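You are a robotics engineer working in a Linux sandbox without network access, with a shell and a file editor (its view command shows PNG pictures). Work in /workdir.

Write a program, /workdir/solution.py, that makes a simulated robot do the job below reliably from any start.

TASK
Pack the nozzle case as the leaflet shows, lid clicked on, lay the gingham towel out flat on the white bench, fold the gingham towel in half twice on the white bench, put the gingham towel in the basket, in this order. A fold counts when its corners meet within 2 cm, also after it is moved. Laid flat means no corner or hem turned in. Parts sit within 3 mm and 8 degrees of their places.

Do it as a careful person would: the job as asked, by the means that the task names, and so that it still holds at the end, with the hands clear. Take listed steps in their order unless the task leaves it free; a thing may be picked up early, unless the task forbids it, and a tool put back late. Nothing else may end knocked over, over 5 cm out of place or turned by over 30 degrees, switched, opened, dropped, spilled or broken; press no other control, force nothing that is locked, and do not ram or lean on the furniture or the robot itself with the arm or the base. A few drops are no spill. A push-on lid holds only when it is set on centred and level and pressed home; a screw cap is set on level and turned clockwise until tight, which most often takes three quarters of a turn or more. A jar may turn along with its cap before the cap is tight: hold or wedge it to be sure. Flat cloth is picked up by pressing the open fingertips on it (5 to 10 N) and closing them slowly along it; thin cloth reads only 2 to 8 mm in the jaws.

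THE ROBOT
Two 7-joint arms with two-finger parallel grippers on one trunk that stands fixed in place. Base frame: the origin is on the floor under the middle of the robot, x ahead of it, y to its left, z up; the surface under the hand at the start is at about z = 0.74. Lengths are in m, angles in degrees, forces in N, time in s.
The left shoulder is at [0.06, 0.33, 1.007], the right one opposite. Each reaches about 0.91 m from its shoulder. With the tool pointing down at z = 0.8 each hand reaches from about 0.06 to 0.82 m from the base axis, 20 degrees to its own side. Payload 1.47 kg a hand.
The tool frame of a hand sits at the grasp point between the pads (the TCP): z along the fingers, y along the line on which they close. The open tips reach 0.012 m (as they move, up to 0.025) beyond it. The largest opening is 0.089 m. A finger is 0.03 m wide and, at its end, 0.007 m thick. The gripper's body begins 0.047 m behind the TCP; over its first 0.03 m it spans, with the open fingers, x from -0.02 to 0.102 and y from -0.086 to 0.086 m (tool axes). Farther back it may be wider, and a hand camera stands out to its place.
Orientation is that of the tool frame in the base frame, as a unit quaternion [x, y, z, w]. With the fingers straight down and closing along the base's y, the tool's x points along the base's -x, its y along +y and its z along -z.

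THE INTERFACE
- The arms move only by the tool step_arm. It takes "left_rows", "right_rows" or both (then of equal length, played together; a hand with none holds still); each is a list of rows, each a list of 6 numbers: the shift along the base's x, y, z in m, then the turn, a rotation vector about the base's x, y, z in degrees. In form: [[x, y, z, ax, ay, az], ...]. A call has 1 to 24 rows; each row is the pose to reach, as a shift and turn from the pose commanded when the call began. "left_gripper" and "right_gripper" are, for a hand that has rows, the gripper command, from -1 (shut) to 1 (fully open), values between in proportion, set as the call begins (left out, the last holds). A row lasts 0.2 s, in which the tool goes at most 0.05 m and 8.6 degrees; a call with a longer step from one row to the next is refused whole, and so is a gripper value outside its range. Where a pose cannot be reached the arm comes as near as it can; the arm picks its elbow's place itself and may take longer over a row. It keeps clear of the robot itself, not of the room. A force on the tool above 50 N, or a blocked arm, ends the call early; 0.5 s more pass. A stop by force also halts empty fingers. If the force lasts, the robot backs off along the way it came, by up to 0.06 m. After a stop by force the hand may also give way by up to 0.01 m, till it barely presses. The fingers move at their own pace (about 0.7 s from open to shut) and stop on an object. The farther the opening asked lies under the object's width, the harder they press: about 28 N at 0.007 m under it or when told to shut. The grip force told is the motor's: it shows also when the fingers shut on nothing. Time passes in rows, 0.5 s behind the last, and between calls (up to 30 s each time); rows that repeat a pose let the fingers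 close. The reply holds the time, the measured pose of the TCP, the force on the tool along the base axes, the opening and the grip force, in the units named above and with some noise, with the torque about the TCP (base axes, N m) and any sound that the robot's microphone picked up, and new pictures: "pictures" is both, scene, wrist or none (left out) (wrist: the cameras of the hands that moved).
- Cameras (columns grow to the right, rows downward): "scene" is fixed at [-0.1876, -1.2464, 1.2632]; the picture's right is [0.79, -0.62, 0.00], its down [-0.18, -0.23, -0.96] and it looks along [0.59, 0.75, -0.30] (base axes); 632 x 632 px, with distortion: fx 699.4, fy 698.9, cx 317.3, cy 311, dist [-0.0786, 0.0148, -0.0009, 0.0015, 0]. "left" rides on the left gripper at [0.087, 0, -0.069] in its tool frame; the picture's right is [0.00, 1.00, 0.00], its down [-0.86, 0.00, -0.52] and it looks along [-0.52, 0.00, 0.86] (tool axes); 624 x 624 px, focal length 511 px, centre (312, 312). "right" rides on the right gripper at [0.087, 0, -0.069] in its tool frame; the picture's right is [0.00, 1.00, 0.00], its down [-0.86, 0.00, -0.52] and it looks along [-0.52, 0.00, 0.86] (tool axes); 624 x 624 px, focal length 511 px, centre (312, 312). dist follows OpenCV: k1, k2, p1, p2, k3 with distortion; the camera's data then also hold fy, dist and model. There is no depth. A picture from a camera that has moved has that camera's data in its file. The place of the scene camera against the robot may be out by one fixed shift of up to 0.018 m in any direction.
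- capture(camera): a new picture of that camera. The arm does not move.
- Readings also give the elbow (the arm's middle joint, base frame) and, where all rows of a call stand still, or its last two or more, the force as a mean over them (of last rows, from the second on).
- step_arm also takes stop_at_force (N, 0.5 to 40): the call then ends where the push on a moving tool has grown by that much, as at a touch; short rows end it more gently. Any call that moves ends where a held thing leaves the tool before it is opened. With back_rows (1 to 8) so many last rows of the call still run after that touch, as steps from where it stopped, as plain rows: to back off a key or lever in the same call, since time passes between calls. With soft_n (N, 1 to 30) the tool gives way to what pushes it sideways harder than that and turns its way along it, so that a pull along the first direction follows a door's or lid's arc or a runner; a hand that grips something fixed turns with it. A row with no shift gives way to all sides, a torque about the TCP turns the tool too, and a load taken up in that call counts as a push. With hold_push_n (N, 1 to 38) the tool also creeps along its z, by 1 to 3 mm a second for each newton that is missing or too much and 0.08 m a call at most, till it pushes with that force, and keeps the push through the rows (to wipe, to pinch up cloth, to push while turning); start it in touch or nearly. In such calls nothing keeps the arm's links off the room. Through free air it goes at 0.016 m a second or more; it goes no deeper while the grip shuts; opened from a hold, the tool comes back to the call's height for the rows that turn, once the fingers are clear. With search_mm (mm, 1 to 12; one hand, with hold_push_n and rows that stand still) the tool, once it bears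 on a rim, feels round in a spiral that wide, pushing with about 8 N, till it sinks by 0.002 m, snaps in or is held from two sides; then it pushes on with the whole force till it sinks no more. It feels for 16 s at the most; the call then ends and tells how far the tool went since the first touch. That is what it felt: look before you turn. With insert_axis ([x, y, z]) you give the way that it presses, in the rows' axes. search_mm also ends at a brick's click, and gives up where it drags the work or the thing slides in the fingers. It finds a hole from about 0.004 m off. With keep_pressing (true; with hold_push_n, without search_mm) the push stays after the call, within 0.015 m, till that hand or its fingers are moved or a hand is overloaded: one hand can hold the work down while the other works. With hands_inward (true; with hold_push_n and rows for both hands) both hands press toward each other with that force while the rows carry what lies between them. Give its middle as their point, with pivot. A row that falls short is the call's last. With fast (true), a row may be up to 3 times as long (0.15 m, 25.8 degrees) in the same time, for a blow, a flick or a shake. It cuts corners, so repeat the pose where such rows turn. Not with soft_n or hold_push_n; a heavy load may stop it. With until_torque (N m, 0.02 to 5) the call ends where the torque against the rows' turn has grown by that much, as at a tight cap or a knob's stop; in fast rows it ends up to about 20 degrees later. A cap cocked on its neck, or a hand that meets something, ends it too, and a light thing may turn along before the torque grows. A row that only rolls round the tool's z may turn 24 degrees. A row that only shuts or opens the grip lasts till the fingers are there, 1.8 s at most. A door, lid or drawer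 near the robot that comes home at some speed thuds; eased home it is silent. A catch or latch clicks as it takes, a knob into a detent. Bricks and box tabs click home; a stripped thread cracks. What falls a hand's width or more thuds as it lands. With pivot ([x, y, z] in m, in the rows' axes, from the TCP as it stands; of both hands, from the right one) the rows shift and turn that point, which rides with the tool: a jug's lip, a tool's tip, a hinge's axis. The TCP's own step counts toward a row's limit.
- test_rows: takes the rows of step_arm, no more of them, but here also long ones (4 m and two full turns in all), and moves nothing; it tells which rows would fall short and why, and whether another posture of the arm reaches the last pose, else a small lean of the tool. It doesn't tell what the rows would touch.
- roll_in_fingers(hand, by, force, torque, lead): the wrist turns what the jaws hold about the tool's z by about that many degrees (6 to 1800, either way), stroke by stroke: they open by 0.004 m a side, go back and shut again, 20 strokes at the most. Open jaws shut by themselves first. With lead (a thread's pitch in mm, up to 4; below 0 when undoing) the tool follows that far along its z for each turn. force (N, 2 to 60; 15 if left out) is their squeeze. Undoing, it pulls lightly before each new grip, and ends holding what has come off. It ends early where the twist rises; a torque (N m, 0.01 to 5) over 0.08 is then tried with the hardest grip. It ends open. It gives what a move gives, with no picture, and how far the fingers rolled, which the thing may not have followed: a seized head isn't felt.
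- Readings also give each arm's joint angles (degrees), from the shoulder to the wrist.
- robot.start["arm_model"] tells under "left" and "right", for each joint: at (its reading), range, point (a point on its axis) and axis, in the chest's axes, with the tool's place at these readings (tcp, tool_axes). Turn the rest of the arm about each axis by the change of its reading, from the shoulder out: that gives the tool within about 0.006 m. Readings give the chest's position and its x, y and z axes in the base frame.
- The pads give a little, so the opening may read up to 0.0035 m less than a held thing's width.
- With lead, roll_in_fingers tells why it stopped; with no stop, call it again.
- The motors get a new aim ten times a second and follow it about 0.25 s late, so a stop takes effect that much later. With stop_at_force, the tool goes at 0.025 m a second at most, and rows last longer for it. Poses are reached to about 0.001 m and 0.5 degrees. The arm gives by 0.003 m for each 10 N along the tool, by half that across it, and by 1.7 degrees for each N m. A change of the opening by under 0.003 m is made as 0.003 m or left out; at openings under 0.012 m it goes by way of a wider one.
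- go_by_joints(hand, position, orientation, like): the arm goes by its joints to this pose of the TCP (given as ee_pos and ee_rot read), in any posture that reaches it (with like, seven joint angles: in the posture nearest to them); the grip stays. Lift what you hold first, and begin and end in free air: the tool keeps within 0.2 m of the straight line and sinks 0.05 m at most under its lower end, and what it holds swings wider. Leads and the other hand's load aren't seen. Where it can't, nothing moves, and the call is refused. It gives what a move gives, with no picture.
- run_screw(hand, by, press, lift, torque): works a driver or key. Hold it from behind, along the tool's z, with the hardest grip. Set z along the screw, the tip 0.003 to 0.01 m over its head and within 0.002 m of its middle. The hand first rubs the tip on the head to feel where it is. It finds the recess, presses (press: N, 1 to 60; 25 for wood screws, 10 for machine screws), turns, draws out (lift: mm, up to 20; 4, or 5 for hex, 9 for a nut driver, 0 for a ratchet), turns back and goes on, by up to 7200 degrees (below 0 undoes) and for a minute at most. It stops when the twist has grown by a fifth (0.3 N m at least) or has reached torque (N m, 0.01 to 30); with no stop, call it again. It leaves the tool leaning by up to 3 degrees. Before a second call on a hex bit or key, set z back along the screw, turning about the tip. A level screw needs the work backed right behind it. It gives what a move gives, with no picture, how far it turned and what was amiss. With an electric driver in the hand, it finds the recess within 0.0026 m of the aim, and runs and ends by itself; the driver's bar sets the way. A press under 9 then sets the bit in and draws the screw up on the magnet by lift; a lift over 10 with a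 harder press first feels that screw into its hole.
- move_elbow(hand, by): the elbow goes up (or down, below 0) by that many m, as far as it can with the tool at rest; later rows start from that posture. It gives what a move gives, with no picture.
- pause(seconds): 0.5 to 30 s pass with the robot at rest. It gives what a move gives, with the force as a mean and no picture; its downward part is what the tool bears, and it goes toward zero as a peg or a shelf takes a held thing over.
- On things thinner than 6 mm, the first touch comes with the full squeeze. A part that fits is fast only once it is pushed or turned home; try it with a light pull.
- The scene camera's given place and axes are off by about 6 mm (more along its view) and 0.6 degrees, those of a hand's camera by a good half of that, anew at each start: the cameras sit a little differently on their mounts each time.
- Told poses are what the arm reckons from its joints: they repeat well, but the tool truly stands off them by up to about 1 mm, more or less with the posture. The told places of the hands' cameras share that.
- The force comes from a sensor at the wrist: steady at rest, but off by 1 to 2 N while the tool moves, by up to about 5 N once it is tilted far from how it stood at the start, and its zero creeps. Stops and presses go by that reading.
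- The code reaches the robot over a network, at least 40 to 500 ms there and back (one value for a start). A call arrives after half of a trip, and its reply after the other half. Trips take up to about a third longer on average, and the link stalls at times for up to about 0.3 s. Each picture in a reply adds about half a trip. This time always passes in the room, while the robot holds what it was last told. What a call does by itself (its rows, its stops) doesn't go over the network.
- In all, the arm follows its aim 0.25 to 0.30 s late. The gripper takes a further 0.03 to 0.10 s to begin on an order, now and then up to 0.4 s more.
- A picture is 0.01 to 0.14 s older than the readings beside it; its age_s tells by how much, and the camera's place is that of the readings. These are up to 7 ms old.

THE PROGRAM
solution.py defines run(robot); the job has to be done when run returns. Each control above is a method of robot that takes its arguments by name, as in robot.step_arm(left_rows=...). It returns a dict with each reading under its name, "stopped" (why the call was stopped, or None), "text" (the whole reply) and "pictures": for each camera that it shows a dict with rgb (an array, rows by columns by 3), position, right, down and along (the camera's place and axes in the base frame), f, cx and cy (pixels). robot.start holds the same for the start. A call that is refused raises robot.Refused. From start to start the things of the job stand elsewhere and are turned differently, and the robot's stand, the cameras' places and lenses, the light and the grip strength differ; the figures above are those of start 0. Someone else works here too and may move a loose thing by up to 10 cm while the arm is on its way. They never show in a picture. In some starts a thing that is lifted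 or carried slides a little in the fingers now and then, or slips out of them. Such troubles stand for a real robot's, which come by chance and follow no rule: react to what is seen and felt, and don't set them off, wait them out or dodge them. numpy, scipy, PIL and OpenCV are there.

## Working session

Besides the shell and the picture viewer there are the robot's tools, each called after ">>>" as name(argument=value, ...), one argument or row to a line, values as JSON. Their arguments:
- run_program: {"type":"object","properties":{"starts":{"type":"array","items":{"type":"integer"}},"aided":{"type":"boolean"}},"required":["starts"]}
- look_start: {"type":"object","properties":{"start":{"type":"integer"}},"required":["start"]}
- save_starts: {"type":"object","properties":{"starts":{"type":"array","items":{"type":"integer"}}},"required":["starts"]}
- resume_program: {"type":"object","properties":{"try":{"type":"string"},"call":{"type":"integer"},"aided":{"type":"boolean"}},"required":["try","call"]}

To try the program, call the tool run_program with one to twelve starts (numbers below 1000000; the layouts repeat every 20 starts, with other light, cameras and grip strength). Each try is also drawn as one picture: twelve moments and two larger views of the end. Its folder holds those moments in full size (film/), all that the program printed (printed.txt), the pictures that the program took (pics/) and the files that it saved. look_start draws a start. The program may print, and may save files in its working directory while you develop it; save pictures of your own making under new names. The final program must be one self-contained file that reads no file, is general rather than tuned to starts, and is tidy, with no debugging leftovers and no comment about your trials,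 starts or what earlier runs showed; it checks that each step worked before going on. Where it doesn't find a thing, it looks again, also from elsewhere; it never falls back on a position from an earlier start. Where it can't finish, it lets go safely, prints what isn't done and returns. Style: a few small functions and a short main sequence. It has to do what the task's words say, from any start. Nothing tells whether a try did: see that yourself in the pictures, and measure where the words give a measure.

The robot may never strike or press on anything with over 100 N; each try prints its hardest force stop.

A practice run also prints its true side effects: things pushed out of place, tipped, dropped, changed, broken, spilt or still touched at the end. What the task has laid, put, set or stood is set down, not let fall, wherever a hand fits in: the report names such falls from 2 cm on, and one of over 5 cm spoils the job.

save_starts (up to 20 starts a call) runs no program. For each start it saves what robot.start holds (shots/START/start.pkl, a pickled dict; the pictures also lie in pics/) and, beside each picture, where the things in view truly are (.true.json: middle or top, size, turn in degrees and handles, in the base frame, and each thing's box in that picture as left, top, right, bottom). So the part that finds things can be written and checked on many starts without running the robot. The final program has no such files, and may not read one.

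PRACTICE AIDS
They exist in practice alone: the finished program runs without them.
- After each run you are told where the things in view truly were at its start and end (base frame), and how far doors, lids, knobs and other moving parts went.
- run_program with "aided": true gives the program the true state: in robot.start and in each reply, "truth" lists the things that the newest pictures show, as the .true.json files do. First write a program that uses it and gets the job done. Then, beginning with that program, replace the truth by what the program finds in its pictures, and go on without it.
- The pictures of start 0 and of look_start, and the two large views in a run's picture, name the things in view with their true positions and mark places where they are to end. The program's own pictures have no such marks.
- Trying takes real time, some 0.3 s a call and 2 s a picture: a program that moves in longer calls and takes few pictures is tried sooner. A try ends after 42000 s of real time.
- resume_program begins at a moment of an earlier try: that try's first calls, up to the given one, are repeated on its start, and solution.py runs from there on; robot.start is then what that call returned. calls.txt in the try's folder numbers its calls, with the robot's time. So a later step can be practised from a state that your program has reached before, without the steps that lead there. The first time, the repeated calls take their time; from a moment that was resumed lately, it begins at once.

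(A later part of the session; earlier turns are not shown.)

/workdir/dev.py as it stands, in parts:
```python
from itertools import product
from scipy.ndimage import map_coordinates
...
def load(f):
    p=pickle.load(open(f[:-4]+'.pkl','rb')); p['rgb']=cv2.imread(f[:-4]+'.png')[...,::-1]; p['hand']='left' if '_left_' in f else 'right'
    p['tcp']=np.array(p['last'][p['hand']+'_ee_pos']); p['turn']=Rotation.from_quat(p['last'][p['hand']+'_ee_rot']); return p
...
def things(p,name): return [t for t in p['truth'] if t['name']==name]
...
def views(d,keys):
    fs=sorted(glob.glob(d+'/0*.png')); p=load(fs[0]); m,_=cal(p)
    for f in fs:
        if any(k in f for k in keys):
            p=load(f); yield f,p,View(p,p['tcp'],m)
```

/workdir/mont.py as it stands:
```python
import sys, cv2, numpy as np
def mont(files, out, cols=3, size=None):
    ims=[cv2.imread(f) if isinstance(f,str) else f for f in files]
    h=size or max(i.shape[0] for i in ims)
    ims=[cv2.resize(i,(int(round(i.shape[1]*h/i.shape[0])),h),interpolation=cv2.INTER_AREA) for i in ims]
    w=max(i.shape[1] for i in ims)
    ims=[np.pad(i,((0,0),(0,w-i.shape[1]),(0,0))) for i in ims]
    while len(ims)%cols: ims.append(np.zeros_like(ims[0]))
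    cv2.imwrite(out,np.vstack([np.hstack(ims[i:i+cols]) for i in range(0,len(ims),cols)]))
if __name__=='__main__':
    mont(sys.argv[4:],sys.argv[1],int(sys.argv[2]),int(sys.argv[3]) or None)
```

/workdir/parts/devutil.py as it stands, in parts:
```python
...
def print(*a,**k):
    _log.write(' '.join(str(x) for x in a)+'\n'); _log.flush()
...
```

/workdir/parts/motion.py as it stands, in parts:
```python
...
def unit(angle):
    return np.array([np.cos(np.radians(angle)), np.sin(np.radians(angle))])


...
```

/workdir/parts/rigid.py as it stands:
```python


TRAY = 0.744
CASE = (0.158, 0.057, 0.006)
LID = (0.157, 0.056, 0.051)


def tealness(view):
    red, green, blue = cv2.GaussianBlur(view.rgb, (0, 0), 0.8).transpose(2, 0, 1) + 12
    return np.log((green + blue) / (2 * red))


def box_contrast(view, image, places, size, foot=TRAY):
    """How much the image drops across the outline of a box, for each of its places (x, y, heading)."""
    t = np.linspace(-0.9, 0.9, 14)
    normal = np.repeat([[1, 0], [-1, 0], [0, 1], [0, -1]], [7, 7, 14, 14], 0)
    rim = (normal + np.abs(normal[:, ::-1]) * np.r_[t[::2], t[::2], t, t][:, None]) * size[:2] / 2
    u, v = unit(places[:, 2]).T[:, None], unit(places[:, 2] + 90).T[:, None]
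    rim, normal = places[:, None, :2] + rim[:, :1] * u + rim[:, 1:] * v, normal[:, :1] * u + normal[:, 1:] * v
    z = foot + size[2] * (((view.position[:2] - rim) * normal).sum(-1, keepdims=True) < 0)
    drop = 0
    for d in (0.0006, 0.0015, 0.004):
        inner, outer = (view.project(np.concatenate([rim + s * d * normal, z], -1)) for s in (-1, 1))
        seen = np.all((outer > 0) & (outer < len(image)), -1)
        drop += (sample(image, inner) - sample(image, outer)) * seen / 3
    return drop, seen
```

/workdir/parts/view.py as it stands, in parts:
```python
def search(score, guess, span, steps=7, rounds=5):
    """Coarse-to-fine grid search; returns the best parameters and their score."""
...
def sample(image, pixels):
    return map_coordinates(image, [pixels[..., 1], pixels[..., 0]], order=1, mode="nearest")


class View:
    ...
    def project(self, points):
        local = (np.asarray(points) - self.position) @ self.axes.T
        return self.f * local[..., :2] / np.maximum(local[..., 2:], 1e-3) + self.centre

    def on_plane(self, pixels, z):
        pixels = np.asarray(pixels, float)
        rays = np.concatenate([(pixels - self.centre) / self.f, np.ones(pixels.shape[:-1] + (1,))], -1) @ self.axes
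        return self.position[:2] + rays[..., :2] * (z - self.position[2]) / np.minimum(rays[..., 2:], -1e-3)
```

View /workdir/v/a.png

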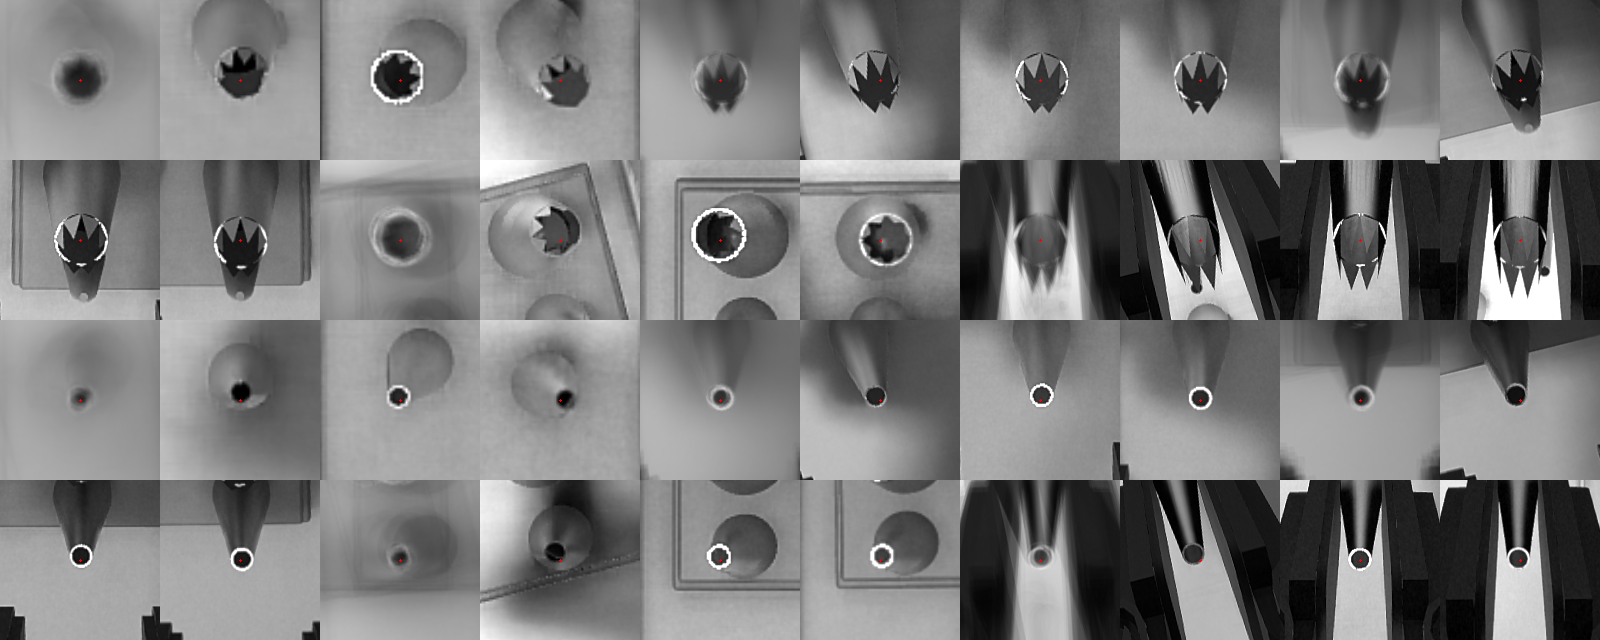

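```bash
cd /workdir; cat >> parts/rigid.py <<'EOF'


Nozzle = namedtuple("Nozzle", "name height tip base grip opening row")
LARGE = Nozzle("large", 0.0325, 0.0063, 0.0125, 0.034, 0.034, 0.012)
SMALL = Nozzle("small", 0.0302, 0.0026, 0.0095, 0.032, 0.028, -0.014)


def nozzle_parts(view, kind, feet):
    light = np.log(view.grey + 10)
    around = np.c_[unit(np.arange(0, 360, 22.5)).T, np.zeros(16)]

    def ring(radius, height):
        return sample(light, view.project(feet[:, None] + around * radius + [0, 0, height]))
    hole, inner, rim, outer, beside = (ring(r, kind.height) for r in
                                       (0.45 * kind.tip, kind.tip - 0.001, kind.tip, kind.tip + 0.001, kind.tip + 0.0025))
    dark = np.clip((beside - hole) / 0.25, -1, 1).mean(1)
    edge = np.minimum((np.abs(rim - inner) + np.abs(rim - outer)) / 0.4, 1).mean(1)
    a, b, c, d = (ring(kind.base + r / 1000, 0) for r in (-2.1, -0.7, 0.7, 2.1))
    foot = np.clip((2 * np.abs(c - b) - np.abs(b - a) - np.abs(d - c)) / 0.1, -1, 1).mean(1)
    return np.c_[dark, edge, foot]
EOF
sed -i 's/^from itertools import product/from itertools import product\nfrom collections import namedtuple/' dev.py
cat > t_noz2.py <<'EOF'
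exec(open('dev.py').read())
from scipy.ndimage import maximum_filter
D={}
for s in (0,1,2,3,14,17):
    for f,p,v in views(f'runs/004_start{s}',('survey','004_right_cal','002_right_cal','packed','005_right_hover','017_right_hover','026_right_hover')):
        for kind in (LARGE,SMALL):
            st=3 if kind is LARGE else 2
            px=np.mgrid[10:614:st,10:614:st].transpose(1,2,0)[...,::-1]
            xy=v.on_plane(px,TRAY+kind.height); feet=np.concatenate([xy,np.full(xy.shape[:2]+(1,),TRAY)],-1)
            F=nozzle_parts(v,kind,feet.reshape(-1,3)).reshape(xy.shape[:2]+(3,)); S=F@[1,1,0.5]
            pk=np.argwhere((S==maximum_filter(S,7))&(S>0.7)); pk=pk[np.argsort(-S[tuple(pk.T)])][:25]
            N=[t for t in p['truth'] if 'piping' in t['name']]
            for i,j in pk:
                r,q=search(lambda P:nozzle_parts(v,kind,np.c_[P,np.full(len(P),TRAY)])@[1,1,0.5],xy[i,j],0.0015,steps=5,rounds=3)
                ft=nozzle_parts(v,kind,np.r_[r,TRAY][None])[0]; u=v.project(np.r_[r,TRAY+kind.height])
                lab='other'; e=np.zeros(2)
                for t in N:
                    K=LARGE if 'large' in t['name'] else SMALL
                    d=np.linalg.norm(v.project(np.r_[t['centre'][:2],t['foot_top_z'][0]+K.height])-u)*np.linalg.norm(v.position-np.r_[r,0.776])/511
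                    if d<0.012: lab='near_'+K.name
                    if d<0.004 and K is kind: lab='true' if t['foot_top_z'][0]<0.75 else 'seated'; e=(r-t['centre'][:2])*1000
                D.setdefault((kind.name,lab),[]).append((np.r_[q,ft,e,u],f[9:]))
pickle.dump(D,open('/tmp/D.pkl','wb'))
for k in sorted(D):
    L=sorted(D[k],key=lambda x:x[0][0]*(1 if k[1] in('true','seated') else -1)); print(k,len(L), 'median',np.median([x[0] for x in L],0)[:6],'std',np.std([x[0] for x in L],0)[4:6])
    for x in L[:6]: print('    ',*x)
EOF
time python3 t_noz2.py
```

```text
('large', 'near_large') 9 median [1.41 0.71 0.65 0.23 0.   0.  ] std [0. 0.]
     [  1.99   0.98   0.9    0.23   0.     0.    26.02 349.77] start0/005_right_hover.png
     [  1.73   0.87   0.7    0.31   0.     0.   609.98 341.42] start14/005_right_hover.png
     [  1.67   0.94   0.65   0.17   0.     0.   602.11 352.43] start1/005_right_hover.png
     [  1.63   0.68   0.79   0.32   0.     0.   431.26 493.99] start3/005_right_hover.png
     [  1.41   0.89   0.4    0.23   0.     0.   517.02 334.01] start0/002_right_cal.png
     [  1.29   0.59   0.57   0.28   0.     0.   362.11 300.24] start17/029_right_packed.png
('large', 'near_small') 44 median [1.31 0.74 0.47 0.21 0.   0.  ] std [0. 0.]
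     [  1.66   0.86   0.69   0.21   0.     0.   226.73 385.36] start0/029_right_packed.png
     [  1.65   0.93   0.77  -0.09   0.     0.   206.13 355.34] start14/029_right_packed.png
     [  1.6    0.74   0.84   0.04   0.     0.   411.01 493.02] start3/017_right_hover.png
     [  1.59   0.92   0.72  -0.08   0.     0.   209.1  362.48] start17/029_right_packed.png
     [  1.56   0.75   0.67   0.29   0.     0.   198.63 364.37] start2/029_right_packed.png
     [  1.56   0.75   0.67   0.28   0.     0.   209.83 348.2 ] start3/029_right_packed.png
('large', 'other') 905 median [1.41 0.8  0.53 0.18 0.   0.  ] std [0. 0.]
     [  2.11   1.     0.95   0.33   0.     0.   174.81  51.09] start3/017_right_hover.png
     [  2.11   1.     0.97   0.28   0.     0.   345.09 362.61] start17/002_right_cal.png
     [  2.1    1.     0.98   0.25   0.     0.   205.48 295.84] start0/004_right_cal.png
     [  2.07   1.     0.97   0.2    0.     0.   195.98 266.23] start17/004_right_cal.png
     [  2.07   1.     0.92   0.29   0.     0.   342.56 353.19] start2/002_right_cal.png
     [  2.06   1.     0.86   0.41   0.     0.   170.11  53.94] start14/017_right_hover.png
('large', 'seated') 24 median [ 2.18  0.92  1.    0.6   0.72 -0.36] std [1.12 2.19]
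     [  1.99   0.87   0.87   0.49  -1.02  -2.83 425.87 311.89] start14/029_right_packed.png
     [  2.01   0.77   1.     0.48   2.6   -0.29 269.83 299.9 ] start3/029_right_packed.png
     [  2.02   1.     0.79   0.48   2.56  -0.85 419.54 288.63] start0/029_right_packed.png
     [  2.05   0.89   0.93   0.44  -0.21  -4.57 429.63 316.75] start17/029_right_packed.png
     [  2.06   0.87   1.     0.37   2.22  -0.71 261.63 305.9 ] start1/029_right_packed.png
     [  2.06   0.9    0.86   0.6    0.94  -4.22 415.73 316.  ] start1/029_right_packed.png
('large', 'true') 68 median [ 2.12  1.    0.9   0.47 -0.2  -0.46] std [1.05 1.06]
     [  1.58   0.88   0.59   0.23  -0.66  -2.53 355.43 428.6 ] start1/004_right_cal.png
     [  1.68   0.93   0.75   0.    -1.65   3.26  14.71 342.9 ] start2/005_right_hover.png
     [  1.76   1.     0.7    0.12  -2.38  -3.02 592.95 333.53] start3/005_right_hover.png
     [  1.79   0.78   0.69   0.65   1.6   -0.55  16.86 341.95] start17/005_right_hover.png
     [  1.81   0.76   0.82   0.48   2.    -1.39 466.58 448.87] start0/001_right_survey.png
     [  1.86   1.     0.87  -0.    -1.82  -2.5  517.87 205.45] start1/002_right_cal.png
('small', 'near_large') 107 median [1.88 0.94 0.85 0.24 0.   0.  ] std [0. 0.]
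     [  2.22   1.     1.     0.45   0.     0.   293.13 480.  ] start2/001_right_survey.png
     [  2.11   0.93   0.91   0.52   0.     0.   262.   318.37] start14/029_right_packed.png
     [  2.09   1.     0.99   0.2    0.     0.   276.   480.  ] start14/001_right_survey.png
     [  2.09   0.96   0.92   0.43   0.     0.   264.73 308.36] start3/029_right_packed.png
     [  2.08   0.92   0.91   0.5    0.     0.   256.   322.37] start2/029_right_packed.png
     [  2.07   0.9    0.93   0.48   0.     0.   331.09 315.64] start1/029_right_packed.png
('small', 'near_small') 12 median [1.7  0.9  0.7  0.26 0.   0.  ] std [0. 0.]
     [  2.38   1.     1.     0.76   0.     0.   529.54  91.98] start1/002_right_cal.png
     [  2.36   1.     1.     0.71   0.     0.   542.04  81.45] start17/002_right_cal.png
     [  1.76   0.94   0.75   0.16   0.     0.    77.27 511.  ] start17/005_right_hover.png
     [  1.73   0.88   0.75   0.2    0.     0.    70.91 503.62] start2/005_right_hover.png
     [  1.72   0.92   0.7    0.21   0.     0.    94.48 507.81] start0/005_right_hover.png
     [  1.71   0.95   0.68   0.16   0.     0.    61.93 502.  ] start17/005_right_hover.png
('small', 'other') 813 median [1.7  0.9  0.71 0.19 0.   0.  ] std [0. 0.]
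     [  2.16   0.98   0.96   0.44   0.     0.   143.78 571.45] start1/005_right_hover.png
     [  2.13   1.     0.91   0.43   0.     0.   462.26 576.75] start1/026_right_hover.png
     [  2.07   0.97   0.86   0.46   0.     0.   465.55 575.99] start1/017_right_hover.png
     [  2.06   0.91   0.88   0.55   0.     0.   482.26 608.4 ] start17/026_right_hover.png
     [  2.05   0.9    0.95   0.4    0.     0.   483.38 543.74] start3/005_right_hover.png
     [  2.03   0.95   0.85   0.45   0.     0.   484.15 577.48] start1/005_right_hover.png
('small', 'seated') 22 median [ 2.36  1.    1.    0.74 -0.83  0.56] std [0.92 2.29]
     [  2.25   0.94   1.     0.62  -1.14   4.02 116.18  80.87] start1/026_right_hover.png
     [  2.26   0.84   1.     0.83   0.09   2.05 182.9  356.91] start1/029_right_packed.png
     [  2.28   1.     0.99   0.59  -0.89  -4.07 429.63 369.99] start17/029_right_packed.png
     [  2.28   0.97   1.     0.62  -0.18   2.73 192.73 355.64] start3/029_right_packed.png
     [  2.3    1.     1.     0.6   -2.11   1.44 266.5  366.37] start14/029_right_packed.png
     [  2.3    1.     1.     0.6   -0.48  -0.57 272.75 373.61] start17/029_right_packed.png
('small', 'true') 96 median [ 2.28  1.    1.    0.58  0.29 -0.33] std [0.84 0.82]
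     [  2.     1.     1.     0.01  -0.36  -0.52 307.87 333.47] start2/026_right_hover.png
     [  2.11   1.     1.     0.21   1.13   0.03 492.82 383.6 ] start0/004_right_cal.png
     [  2.11   1.     1.     0.23   1.12  -2.05 447.63 427.2 ] start1/004_right_cal.png
     [  2.11   1.     1.     0.23   1.47   1.25 311.84 337.04] start0/017_right_hover.png
     [  2.12   1.     1.     0.23   0.05  -0.98 450.5  336.53] start2/005_right_hover.png
     [  2.12   1.     0.99   0.25  -0.68  -1.52 500.91 291.18] start3/002_right_cal.png
real	0m52.136s
user	0m48.120s
sys	0m4.195s
```

```bash
cd /workdir; cat > t_noz3.py <<'EOF'
exec(open('dev.py').read())
D=pickle.load(open('/tmp/D.pkl','rb')); ims=[]
C={}
for k in (('large','other'),('small','other'),('small','near_large'),('large','true')):
    n=0
    for x,f in sorted(D[k],key=lambda x:x[0][0]*(1 if k[1]=='true' else -1)):
        if f not in C: im=cv2.imread('runs/004_'+f); v=type('V',(),{})(); v.rgb=im[...,::-1].astype(np.float32); C[f]=im,tealness(v)
        im,T=C[f]; u=x[6:8]
        if k[1]!='true' and (T[int(min(u[1],623)),int(min(u[0],623))]-np.median(T)>0.4 or ('hover' in f and u[1]>365)): continue
        c=cv2.resize(cv2.getRectSubPix(im,(60,60),tuple(u)),(120,120)); c=np.clip(c*(200/np.percentile(c,90)),0,255).astype(np.uint8)
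        cv2.putText(c,'%.2f %.1f %.1f'%tuple(x[:3]),(1,12),0,0.42,(0,0,255),1); ims.append(c); n+=1
        if n==12: break
mont(ims,'v/a.png',12,120)
EOF
python3 t_noz3.py
```

```text
(no output)
```

View /workdir/v/a.png

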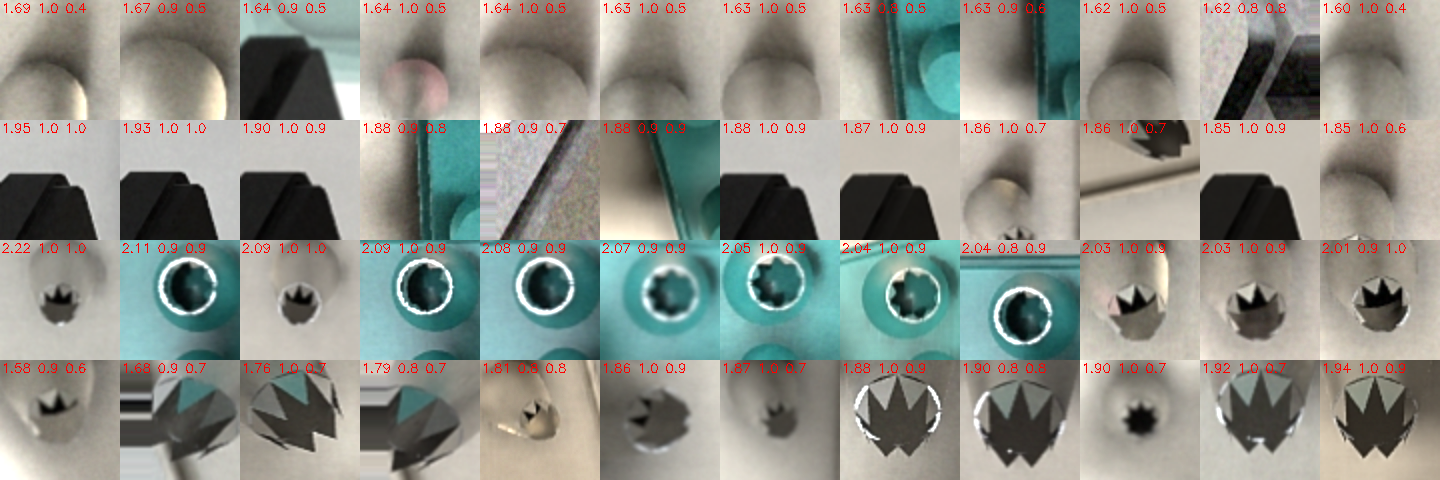

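```bash
cd /workdir; python3 - <<'EOF'
s=open('parts/rigid.py').read()
s=s[:s.index('def nozzle_parts')]+'''def nozzle_parts(view, kind, feet):
    light = np.log(view.grey + 10)
    detail = np.abs(light - cv2.GaussianBlur(light, (0, 0), 2))
    around = np.c_[unit(np.arange(0, 360, 22.5)).T, np.zeros(16)]

    def ring(image, radius):
        return sample(image, view.project(feet[:, None] + around * radius + [0, 0, kind.height]))
    hole, beside = ring(light, 0.45 * kind.tip), ring(light, kind.tip + 0.003)
    dark = np.clip((beside - hole) / 0.3, -1, 1).mean(1)
    def sharp(r): return np.minimum(ring(detail, r) / 0.1, 1).mean(1)
    return np.c_[dark, sharp(kind.tip), sharp(kind.tip+0.003), sharp(kind.tip*0.7), beside.std(1)]
W=[1,1,-1,0.5,-0.5]
'''
open('parts/rigid.py','w').write(s)
EOF
cat > t_noz2.py <<'EOF'
exec(open('dev.py').read())
from scipy.ndimage import maximum_filter
D={}
for s in (0,1,2,3,14,17):
    for f,p,v in views(f'runs/004_start{s}',('survey','004_right_cal','002_right_cal','packed','005_right_hover','017_right_hover','026_right_hover')):
        T=tealness(v); T=cv2.dilate(T-np.median(T),np.ones((5,5)))
        for kind in (LARGE,SMALL):
            st=3 if kind is LARGE else 2
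            px=np.mgrid[20:(365 if 'hover' in f else 600):st,24:600:st].transpose(1,2,0)[...,::-1]
            xy=v.on_plane(px,TRAY+kind.height); feet=np.concatenate([xy,np.full(xy.shape[:2]+(1,),TRAY)],-1)
            F=nozzle_parts(v,kind,feet.reshape(-1,3)).reshape(xy.shape[:2]+(-1,)); S=F@W
            pk=np.argwhere((S==maximum_filter(S,7))&(S>0.5)); pk=pk[np.argsort(-S[tuple(pk.T)])][:20]
            N=[t for t in p['truth'] if 'piping' in t['name']]
            for i,j in pk:
                r,q=search(lambda P:nozzle_parts(v,kind,np.c_[P,np.full(len(P),TRAY)])@W,xy[i,j],0.001,steps=5,rounds=2)
                ft=nozzle_parts(v,kind,np.r_[r,TRAY][None])[0]; u=v.project(np.r_[r,TRAY+kind.height])
                lab='other' if sample(T,u[None])[0]<0.4 else 'teal'; e=np.zeros(2)
                for t in N:
                    K=LARGE if 'large' in t['name'] else SMALL
                    d=np.linalg.norm(v.project(np.r_[t['centre'][:2],t['foot_top_z'][0]+K.height])-u)*np.linalg.norm(v.position-np.r_[r,0.776])/511
                    if d<0.012: lab='near_'+K.name
                    if d<0.004 and K is kind: lab='true' if t['foot_top_z'][0]<0.75 else 'seated'; e=(r-t['centre'][:2])*1000
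                D.setdefault((kind.name,lab),[]).append((np.r_[q,ft,e,u],f[9:]))
pickle.dump(D,open('/tmp/D.pkl','wb'))
for k in sorted(D):
    L=sorted(D[k],key=lambda x:x[0][0]*(1 if k[1] in('true','seated') else -1)); print(k,len(L), 'median',np.median([x[0] for x in L],0)[:8],'std',np.std([x[0] for x in L],0)[6:8])
    for x in L[:4]: print('    ',*x)
EOF
time python3 t_noz2.py
```

```text
('large', 'near_large') 3 median [1.86 1.   0.97 0.3  0.91 0.21 0.   0.  ] std [0. 0.]
     [  1.99   1.     0.97   0.3    0.86   0.21   0.     0.    26.95 349.4 ] start0/005_right_hover.png
     [  1.86   1.     0.74   0.24   0.92   0.19   0.     0.   596.83 333.68] start3/005_right_hover.png
     [  1.73   1.     0.97   0.5    0.91   0.37   0.     0.   266.02 328.51] start0/029_right_packed.png
('large', 'near_small') 70 median [1.14 0.67 0.37 0.14 0.49 0.16 0.   0.  ] std [0. 0.]
     [  1.47   0.84   0.46   0.08   0.71   0.2    0.     0.   361.91 558.96] start17/004_right_cal.png
     [  1.39   0.84   0.41   0.11   0.65   0.17   0.     0.   354.77 553.08] start14/004_right_cal.png
     [  1.38   0.85   0.36   0.09   0.66   0.15   0.     0.   349.94 552.52] start1/004_right_cal.png
     [  1.36   0.96   0.69   0.35   0.33   0.2    0.     0.   204.01 365.99] start2/029_right_packed.png
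('large', 'other') 423 median [1.08 0.71 0.3  0.16 0.35 0.14 0.   0.  ] std [0. 0.]
     [  1.49   0.9    0.82   0.54   0.89   0.28   0.     0.    23.2  592.99] start3/001_right_survey.png
     [  1.48   0.81   0.56   0.25   0.88   0.16   0.     0.   206.57 161.78] start3/001_right_survey.png
     [  1.47   0.99   0.49   0.22   0.55   0.15   0.     0.   420.79 447.98] start17/001_right_survey.png
     [  1.45   0.78   0.7    0.19   0.73   0.41   0.     0.   394.13 365.73] start3/005_right_hover.png
('large', 'seated') 23 median [2.03 0.97 1.   0.25 0.92 0.17 0.34 0.05] std [0.93 2.72]
     [  1.78   0.79   1.     0.37   0.95   0.24  -0.11   1.04 259.02 316.01] start2/029_right_packed.png
     [  1.78   1.     0.96   0.47   0.86   0.27   1.52   3.19 263.02 302.  ] start3/029_right_packed.png
     [  1.8    1.     0.97   0.51   0.93   0.26   0.59   3.66 261.51 311.  ] start14/029_right_packed.png
     [  1.9    0.97   1.     0.47   0.98   0.18   0.09  -1.92 273.01 318.51] start17/029_right_packed.png
('large', 'teal') 247 median [1.27 0.85 0.47 0.18 0.5  0.16 0.   0.  ] std [0. 0.]
     [  2.12   1.     0.96   0.15   0.65   0.05   0.     0.   205.75 294.11] start0/004_right_cal.png
     [  2.1    0.89   1.     0.15   0.78   0.05   0.     0.   240.38 291.54] start0/001_right_survey.png
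     [  2.07   1.     0.86   0.12   0.7    0.04   0.     0.   194.45 264.86] start1/004_right_cal.png
     [  2.06   1.     0.92   0.17   0.66   0.05   0.     0.   197.98 267.23] start17/004_right_cal.png
('large', 'true') 69 median [ 2.2   1.    0.96  0.15  0.94  0.14 -0.77 -0.51] std [1.08 1.09]
     [  1.01   0.85   0.47   0.39   0.54   0.38  -1.23  -2.46  26.08 349.99] start17/005_right_hover.png
     [  1.39   0.89   0.68   0.36   0.7    0.32  -1.78  -0.37  26.97 343.98] start2/005_right_hover.png
     [  1.42   0.62   0.87   0.31   0.74   0.26  -1.56  -1.58 602.46 340.5 ] start14/005_right_hover.png
     [  1.51   0.87   0.48   0.12   0.71   0.14  -0.63  -0.52 351.03 428.53] start1/004_right_cal.png
('small', 'near_large') 82 median [1.67 0.93 0.92 0.45 0.95 0.35 0.   0.  ] std [0. 0.]
     [  2.2    1.     0.99   0.24   0.98   0.07   0.     0.   354.58 421.46] start1/004_right_cal.png
     [  2.07   1.     1.     0.35   1.     0.16   0.     0.   497.3  159.37] start0/002_right_cal.png
     [  2.01   1.     0.98   0.37   1.     0.21   0.     0.   504.86 193.39] start3/002_right_cal.png
     [  2.     1.     0.97   0.37   1.     0.21   0.     0.   505.24 183.27] start2/002_right_cal.png
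('small', 'near_small') 5 median [1.23 0.76 0.52 0.17 0.54 0.18 0.   0.  ] std [0. 0.]
     [  1.67   0.76   0.82   0.35   0.92   0.06   0.     0.   174.51 388.98] start17/029_right_packed.png
     [  1.43   0.81   0.58   0.14   0.57   0.19   0.     0.   341.17 325.34] start1/026_right_hover.png
     [  1.23   0.83   0.43   0.17   0.47   0.18   0.     0.   196.   316.02] start0/005_right_hover.png
     [  1.04   0.61   0.52   0.25   0.54   0.22   0.     0.   318.01 320.05] start2/017_right_hover.png
('small', 'other') 349 median [1.48 0.87 0.69 0.28 0.68 0.17 0.   0.  ] std [0. 0.]
     [  1.91   0.97   0.85   0.29   0.9    0.16   0.     0.   196.   324.  ] start0/001_right_survey.png
     [  1.9    0.97   0.91   0.37   0.93   0.15   0.     0.   191.62 307.23] start0/001_right_survey.png
     [  1.9    0.99   0.88   0.36   0.92   0.15   0.     0.   220.   418.77] start0/001_right_survey.png
     [  1.88   0.97   0.76   0.2    0.92   0.23   0.     0.   283.03 480.  ] start1/029_right_packed.png
('small', 'seated') 22 median [ 2.06  1.    1.    0.33  1.    0.2  -0.85 -0.15] std [0.94 2.49]
     [  1.85   1.     1.     0.54   0.98   0.21   0.4    2.65 284.48 380.  ] start0/029_right_packed.png
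     [  1.94   0.93   1.     0.41   0.98   0.16  -1.9   -4.75 431.   371.99] start17/029_right_packed.png
     [  1.97   0.99   1.     0.37   1.     0.31  -0.87   2.59 214.97 396.06] start0/029_right_packed.png
     [  1.98   1.     1.     0.38   1.     0.28  -1.1    1.75 262.04 368.98] start2/029_right_packed.png
('small', 'teal') 295 median [1.53 0.83 0.66 0.25 0.71 0.15 0.   0.  ] std [0. 0.]
     [  1.9    0.9    0.95   0.36   0.97   0.16   0.     0.   346.81 231.92] start3/001_right_survey.png
     [  1.85   0.93   0.95   0.45   1.     0.16   0.     0.   209.57 206.77] start3/001_right_survey.png
     [  1.84   0.92   0.89   0.36   0.96   0.18   0.     0.   293.18 222.48] start3/001_right_survey.png
     [  1.83   0.93   0.92   0.41   0.97   0.19   0.     0.   292.39 233.16] start2/001_right_survey.png
('small', 'true') 87 median [ 2.26  1.    1.    0.14  1.    0.14  0.14 -0.41] std [0.88 0.98]
     [  0.72   0.53   0.44   0.33   0.48   0.31  -0.09   3.26 295.61 332.04] start2/026_right_hover.png
     [  1.98   1.     0.71   0.12   0.86   0.09   0.75  -1.82 447.11 427.99] start1/004_right_cal.png
     [  2.08   1.     1.     0.19   0.88   0.33   0.92  -0.41 310.57 428.95] start0/004_right_cal.png
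     [  2.09   1.     1.     0.32   1.     0.18   1.51  -0.18 312.   384.  ] start0/001_right_survey.png
real	0m30.272s
user	0m28.708s
sys	0m1.623s
```

```bash
cd /workdir; python3 - <<'EOF'
s=open('parts/rigid.py').read()
s=s[:s.index('def nozzle_parts')]+'''def nozzle_parts(view, kind, feet):
    light = np.log(view.grey + 10)
    detail = np.minimum(np.abs(light - cv2.GaussianBlur(light, (0, 0), 2)) / 0.12, 1)
    around = np.c_[unit(np.arange(0, 360, 22.5)).T, np.zeros(16)]

    def ring(image, radius):
        return sample(image, view.project(feet[:, None] + around * radius + [0, 0, kind.height]))
    hole = ring(light, 0.4 * kind.tip).mean(1, keepdims=True)
    wall = np.maximum(ring(light, kind.tip), ring(light, kind.tip + 0.002))
    dark = np.sort(np.clip((wall - hole) / 0.35, -1, 1))[:, :6].mean(1)
    return np.c_[dark, ring(detail, kind.tip).mean(1), ring(detail, kind.tip + 0.003).mean(1), ring(detail, 0.7 * kind.tip).mean(1), ring(light, kind.tip + 0.003).std(1)]
W=[1,1,-1,0.5,-0.3]
'''
open('parts/rigid.py','w').write(s)
EOF
python3 t_noz2.py
```

```text
('large', 'near_large') 2 median [1.89 0.98 0.78 0.2  0.78 0.19 0.   0.  ] std [0. 0.]
     [  1.92   0.97   0.89   0.24   0.8    0.29   0.     0.    27.04 351.3 ] start0/005_right_hover.png
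     [  1.86   1.     0.67   0.17   0.76   0.08   0.     0.   601.45 351.25] start1/005_right_hover.png
('large', 'near_small') 84 median [1.1  0.83 0.24 0.1  0.44 0.13 0.   0.  ] std [0. 0.]
     [  1.6    0.99   0.45   0.1    0.61   0.16   0.     0.   316.16 381.16] start0/001_right_survey.png
     [  1.49   1.     0.35   0.08   0.48   0.09   0.     0.   413.18 370.62] start3/001_right_survey.png
     [  1.48   0.95   0.5    0.23   0.59   0.11   0.     0.   433.06 344.49] start0/029_right_packed.png
     [  1.44   0.96   0.5    0.31   0.64   0.14   0.     0.   429.51 369.  ] start14/029_right_packed.png
('large', 'other') 337 median [0.9  0.55 0.26 0.16 0.35 0.13 0.   0.  ] std [0. 0.]
     [  1.37   1.     0.34   0.18   0.49   0.14   0.     0.   419.21 447.41] start17/001_right_survey.png
     [  1.35   0.79   0.47   0.24   0.76   0.16   0.     0.   206.26 162.16] start3/001_right_survey.png
     [  1.35   1.     0.32   0.14   0.39   0.1    0.     0.   273.56 380.  ] start14/004_right_cal.png
     [  1.33   0.83   0.77   0.55   0.84   0.48   0.     0.   593.98 562.5 ] start3/029_right_packed.png
('large', 'seated') 24 median [ 2.05  1.    0.94  0.23  0.83  0.19  0.49 -0.04] std [0.78 2.35]
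     [  1.81   1.     0.89   0.45   0.92   0.32   1.62   1.42 273.   327.54] start0/029_right_packed.png
     [  1.91   1.     0.94   0.37   0.85   0.27  -0.15   0.06 269.   319.02] start17/029_right_packed.png
     [  1.94   0.99   0.86   0.24   0.77   0.17   0.15  -5.25 431.   316.01] start17/029_right_packed.png
     [  1.95   1.     0.96   0.42   0.94   0.22   0.58   0.94 267.   311.  ] start14/029_right_packed.png
('large', 'teal') 210 median [1.16 0.81 0.38 0.16 0.47 0.15 0.   0.  ] std [0. 0.]
     [  2.17   1.     0.96   0.12   0.67   0.04   0.     0.   240.   291.46] start0/001_right_survey.png
     [  2.08   1.     0.92   0.12   0.59   0.05   0.     0.   205.75 294.11] start0/004_right_cal.png
     [  2.05   1.     0.89   0.16   0.67   0.06   0.     0.   235.02 271.21] start17/001_right_survey.png
     [  2.01   0.99   0.87   0.15   0.63   0.07   0.     0.   229.81 269.  ] start14/001_right_survey.png
('large', 'true') 69 median [ 2.13  1.    0.9   0.11  0.85  0.13 -0.63 -0.43] std [1.13 1.06]
     [  0.84   0.43   0.65   0.43   0.57   0.32   0.91  -0.91  18.77 343.93] start17/005_right_hover.png
     [  0.98   0.67   0.49   0.38   0.58   0.31  -3.9    0.01 594.87 346.97] start14/005_right_hover.png
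     [  1.41   0.92   0.66   0.31   0.47   0.28  -1.1   -0.21  25.96 342.1 ] start2/005_right_hover.png
     [  1.6    1.     0.41   0.1    0.64   0.13  -0.38  -0.52 351.03 428.  ] start1/004_right_cal.png
('small', 'near_large') 83 median [1.54 0.92 0.81 0.4  0.88 0.33 0.   0.  ] std [0. 0.]
     [  2.23   1.     0.98   0.2    0.94   0.07   0.     0.   352.95 420.94] start1/004_right_cal.png
     [  2.15   1.     1.     0.29   0.99   0.16   0.     0.   497.11 159.28] start0/002_right_cal.png
     [  2.09   1.     0.95   0.3    0.97   0.16   0.     0.   504.64 191.39] start3/002_right_cal.png
     [  2.05   1.     0.97   0.34   0.99   0.28   0.     0.   398.02 402.  ] start0/004_right_cal.png
('small', 'near_small') 3 median [1.17 0.59 0.51 0.27 0.5  0.19 0.   0.  ] std [0. 0.]
     [  1.52   0.73   0.63   0.27   0.88   0.03   0.     0.   170.01 368.99] start17/029_right_packed.png
     [  1.17   0.59   0.51   0.12   0.5    0.19   0.     0.   341.17 325.34] start1/026_right_hover.png
     [  0.66   0.36   0.41   0.28   0.49   0.29   0.     0.   317.99 330.67] start17/026_right_hover.png
('small', 'other') 357 median [1.13 0.65 0.52 0.22 0.52 0.15 0.   0.  ] std [0. 0.]
     [  1.73   0.85   0.84   0.35   0.9    0.21   0.     0.   277.56 479.03] start1/029_right_packed.png
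     [  1.71   0.78   0.92   0.34   0.81   0.19   0.     0.   413.11 209.45] start0/029_right_packed.png
     [  1.68   0.82   0.86   0.33   0.77   0.19   0.     0.   175.52 226.  ] start3/029_right_packed.png
     [  1.64   0.89   0.78   0.37   0.77   0.16   0.     0.   397.53 142.  ] start0/001_right_survey.png
('small', 'seated') 22 median [ 2.1   1.    0.96  0.27  0.92  0.2  -0.98 -0.16] std [0.94 2.49]
     [  1.87   1.     0.94   0.47   0.92   0.21   0.4    2.9  284.   380.  ] start0/029_right_packed.png
     [  1.97   1.     0.92   0.34   0.86   0.16  -1.9   -4.5  430.5  371.99] start17/029_right_packed.png
     [  2.     1.     0.91   0.28   0.87   0.2   -1.17  -0.7  273.   374.99] start17/029_right_packed.png
     [  2.01   1.     0.96   0.34   0.95   0.28  -1.12   1.51 262.53 369.02] start2/029_right_packed.png
('small', 'teal') 275 median [1.25 0.65 0.54 0.23 0.63 0.18 0.   0.  ] std [0. 0.]
     [  1.67   0.83   0.69   0.27   0.91   0.13   0.     0.   156.   170.  ] start3/004_right_cal.png
     [  1.67   0.95   0.73   0.27   0.7    0.34   0.     0.   338.57 346.  ] start2/002_right_cal.png
     [  1.63   0.9    0.5    0.16   0.82   0.06   0.     0.   371.4  200.  ] start14/004_right_cal.png
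     [  1.63   0.68   0.89   0.34   0.91   0.19   0.     0.   234.   310.  ] start0/029_right_packed.png
('small', 'true') 86 median [ 2.24  1.    0.96  0.13  0.95  0.14  0.2  -0.22] std [0.93 0.94]
     [  1.87   1.     0.6    0.07   0.73   0.09   2.2   -2.29 448.23 424.93] start1/004_right_cal.png
     [  2.05   0.98   0.82   0.14   0.93   0.25  -0.68  -1.57 259.14 425.06] start1/004_right_cal.png
     [  2.07   1.     0.85   0.13   0.76   0.08  -0.99  -0.92 460.88 429.46] start17/004_right_cal.png
     [  2.08   1.     0.82   0.14   0.85   0.07   0.2   -1.38 467.42 410.  ] start2/004_right_cal.png
```

```bash
cd /workdir; d=runs/004_start3; e=runs/004_start0; python3 mont.py v/a.png 3 540 $d/030_right_lidhover.png $d/032_right_lidcarry.png $d/033_right_lidnear.png $d/035_right_lidpush.png $e/033_right_lidnear.png $d/037_right_lidside.png; for s in 0 2 3 14 17; do grep -h "^lid\|^push" runs/004_start$s/printed.txt | cut -c1-170 | tail -6; done
```

```text
lidnear t=164.1 real=817 | r [ 0.5068 -0.3347  0.8116] F[-0.4, -0.5, -0.5] o=0.0556 
lidtouch t=166.9 real=829 | r [ 0.5061 -0.3345  0.8   ] F[-0.5, -0.5, -0.3] o=0.0559 | STOP stopped in row 6 (right hand): the force on the tool changed by as muc
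push10 t=169.7 real=849 | r [ 0.508  -0.3349  0.7968] F[-2.8, -0.6, 9.1] o=0.0559 
push20 t=171.8 real=864 | r [ 0.5087 -0.3354  0.7965] F[-5.0, 0.6, 20.3] o=0.0559 
push30 t=174.0 real=880 | r [ 0.51   -0.3356  0.7945] F[-7.3, 0.2, 28.8] o=0.0559  heard: snap
push38 t=176.1 real=904 | r [ 0.5111 -0.3364  0.7823] F[-5.3, -0.4, 28.6] o=0.0559 
lidnear t=141.9 real=739 | r [ 0.5588 -0.3496  0.812 ] F[-0.1, 0.2, -0.4] o=0.0554 
lidtouch t=144.2 real=754 | r [ 0.5587 -0.3496  0.8017] F[0.1, 0.4, 0.1] o=0.0561 | STOP stopped in row 6 (right hand): the force on the tool changed by as muc
push10 t=146.5 real=774 | r [ 0.5595 -0.3503  0.7969] F[-1.2, -0.3, 9.9] o=0.0561 
push20 t=148.5 real=786 | r [ 0.5603 -0.3509  0.7959] F[-4.8, 1.1, 20.1] o=0.0561  heard: snap
push30 t=150.5 real=797 | r [ 0.5613 -0.3511  0.7861] F[-5.5, 0.2, 23.5] o=0.0561 
push38 t=152.4 real=814 | r [ 0.5623 -0.3511  0.7702] F[-8.2, 1.7, 33.9] o=0.0561 
lidnear t=143.4 real=761 | r [ 0.5065 -0.3788  0.812 ] F[0.0, -0.5, -0.3] o=0.0559 
lidtouch t=145.7 real=775 | r [ 0.5069 -0.3786  0.8029] F[-0.1, -0.2, 0.5] o=0.0559 | STOP stopped in row 5 (right hand): the force on the tool changed by as muc
push10 t=148.2 real=789 | r [ 0.5074 -0.3786  0.8027] F[-1.8, 0.0, 8.9] o=0.0559 
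push20 t=150.2 real=806 | r [ 0.5082 -0.3791  0.8026] F[-4.7, 1.4, 19.5] o=0.0559 
push30 t=152.2 real=819 | r [ 0.5088 -0.38    0.7947] F[-6.3, 1.0, 24.4] o=0.0559  heard: snap
push38 t=154.2 real=840 | r [ 0.5097 -0.3806  0.7767] F[-2.3, 0.4, 24.7] o=0.0559 
lidnear t=123.2 real=679 | r [ 0.6571 -0.2782  0.8117] F[0.1, -0.3, -0.8] o=0.0557 
lidtouch t=125.3 real=693 | r [ 0.6569 -0.2779  0.8017] F[-0.3, -0.4, 0.4] o=0.056 | STOP stopped in row 6 (right hand): the force on the tool changed by as muc
push10 t=127.4 real=715 | r [ 0.6583 -0.2775  0.7992] F[-1.5, 0.1, 7.5] o=0.056 
push20 t=129.3 real=734 | r [ 0.6596 -0.2775  0.7981] F[-5.8, -0.3, 19.9] o=0.056 
push30 t=131.1 real=751 | r [ 0.662  -0.2778  0.7956] F[-6.1, -0.1, 26.7] o=0.056 
push38 t=133.0 real=772 | r [ 0.6636 -0.2782  0.7722] F[-5.1, -0.4, 26.7] o=0.056 
lidnear t=134.8 real=735 | r [ 0.5571 -0.268   0.812 ] F[0.2, 0.4, -0.5] o=0.0555 
lidtouch t=137.0 real=749 | r [ 0.5576 -0.268   0.8043] F[-0.3, 0.5, 0.6] o=0.0559 | STOP stopped in row 5 (right hand): the force on the tool changed by as muc
push10 t=139.2 real=770 | r [ 0.5582 -0.268   0.8039] F[-2.9, 1.5, 10.2] o=0.0559 
push20 t=141.2 real=784 | r [ 0.5584 -0.2679  0.803 ] F[-5.4, 0.7, 19.8] o=0.0559  heard: snap
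push30 t=143.1 real=797 | r [ 0.5601 -0.2683  0.799 ] F[-6.8, 1.0, 26.9] o=0.0559 
push38 t=145.0 real=811 | r [ 0.5611 -0.2685  0.7827] F[-4.1, 0.6, 26.4] o=0.0559 
```

View /workdir/v/a.png

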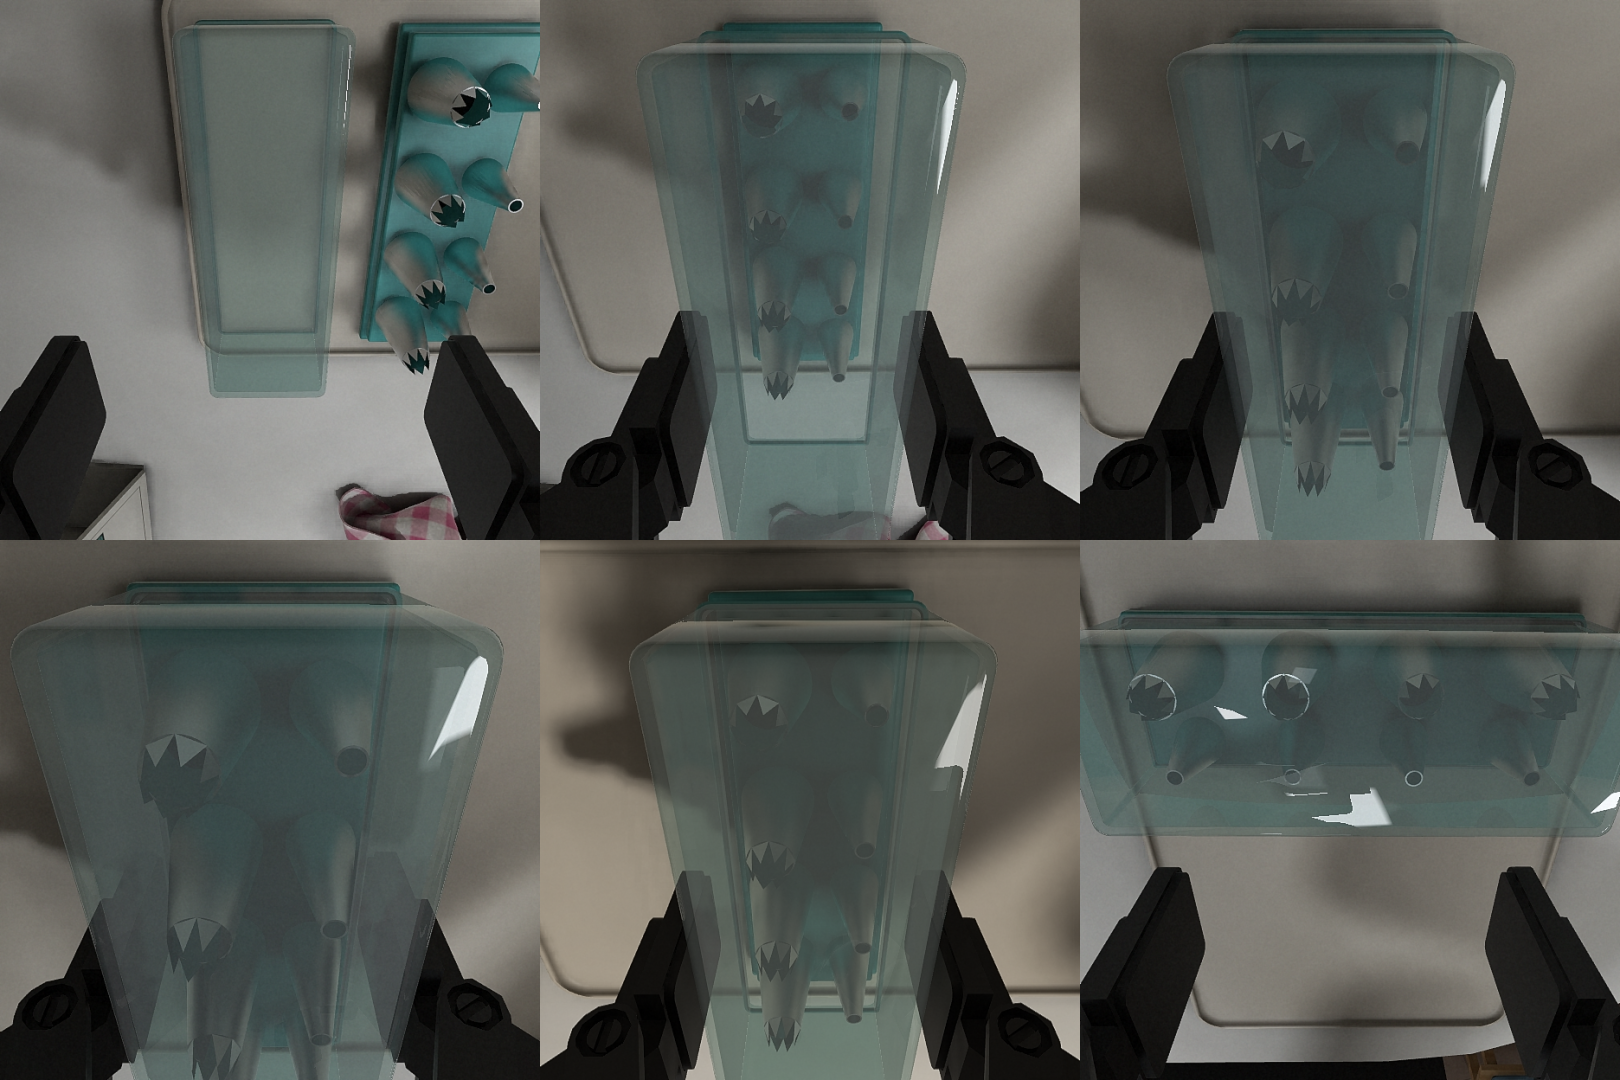

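```bash
cd /workdir; cat > t_held1.py <<'EOF'
exec(open('dev.py').read())
for s in (0,1,2,3,14,17):
    print(s,end=': ')
    for f,p,v in views(f'runs/004_start{s}',('_carry',)):
        for t in [t for t in p['truth'] if 'piping' in t['name'] and t['centre'][2]>0.795]:
            K=LARGE if 'large' in t['name'] else SMALL
            d=p['turn'].inv().apply(np.r_[t['centre'][:2],t['foot_top_z'][0]]-p['tcp'])*1000
            r,q=search(lambda P:nozzle_parts(v,K,p['tcp']+p['turn'].apply(np.c_[P[:,0],0*P[:,0],P[:,1]]))@[0.3,1,0,0.3,0],np.array([0,K.grip+0.003]),np.array([0.014,0.009]),steps=41,rounds=2)
            print(f"{K.name[0]}({r[0]*1000-d[0]:.1f},{r[1]*1000-d[2]:.1f} q{q:.1f})",end=' ')
    print()
# pegs
acc=[]
for s in (0,1,2,3,14,17):
    for f,p,v in views(f'runs/004_start{s}',('004_right_cal',)):
        t=things(p,'nozzle case')[0]; T=tealness(v)
        r,q=search(lambda P:np.clip(box_contrast(v,T,P,CASE)[0],-.6,.6).sum(1),np.r_[t['centre'][:2],t['yaw']],np.array([0.005,0.005,3]))
        g=np.mgrid[-0.035:0.035:421j,-0.085:0.085:1021j].transpose(1,2,0)
        P=np.concatenate([r[:2]-g[...,:1]*unit(r[2]+90)+g[...,1:]*unit(r[2]),np.full(g.shape[:2]+(1,),0.756)],-1)
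        im=sample(v.grey,v.project(P)); acc.append(im/np.median(im))
im=cv2.cvtColor(np.clip(np.mean(acc,0)*150,0,255).astype(np.uint8),cv2.COLOR_GRAY2BGR)
for k in range(4):
    for row,r in ((0.012,0.0105),(-0.014,0.0075)): cv2.circle(im,(int(round(510+(k-1.5)*0.0373*6000)),int(round(210-row*6000))),int(r*6000),(0,0,255),1)
cv2.imwrite('v/a.png',im)
EOF
python3 t_held1.py
```

```text
0: l(-3.9,-0.8 q1.3) l(-4.1,-1.0 q1.3) l(1.9,-3.9 q1.2) l(-4.5,-0.8 q1.3) s(5.7,-4.8 q1.5) s(6.6,-4.5 q1.5) s(6.1,-4.7 q1.5) s(7.0,-5.8 q1.5) 
1: l(6.6,-6.1 q1.1) l(5.5,-5.3 q1.1) l(5.5,-6.2 q1.2) l(-7.6,2.2 q1.1) s(-3.0,2.1 q1.6) s(-3.5,1.8 q1.6) 
2: l(-4.2,0.8 q1.1) l(-2.9,-0.7 q1.2) l(2.9,-3.2 q1.2) l(4.7,-4.9 q1.2) s(-0.7,0.3 q1.6) s(-0.8,0.0 q1.6) s(-0.2,0.2 q1.6) s(-0.6,1.3 q1.6) 
3: l(5.2,-5.7 q1.3) l(-0.9,-2.2 q1.2) l(5.7,-5.7 q1.2) l(-3.8,-1.3 q1.2) s(1.8,-2.0 q1.6) s(2.4,-2.8 q1.6) s(2.8,-2.9 q1.6) s(0.7,-1.1 q1.5) 
14: l(6.1,-6.2 q1.2) l(-2.7,-1.4 q1.2) l(4.0,-4.5 q1.3) l(5.3,-5.6 q1.2) s(-2.1,1.8 q1.6) s(1.3,-1.1 q1.6) s(0.9,-0.1 q1.6) s(-1.0,0.3 q1.5) 
17: l(3.4,-3.6 q1.1) l(-3.4,-1.0 q1.3) l(1.5,-2.4 q1.2) l(5.0,-5.4 q1.2) s(1.2,-1.0 q1.6) s(-3.0,1.7 q1.6) s(-1.4,1.0 q1.6) s(0.0,-0.6 q1.6) 
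```

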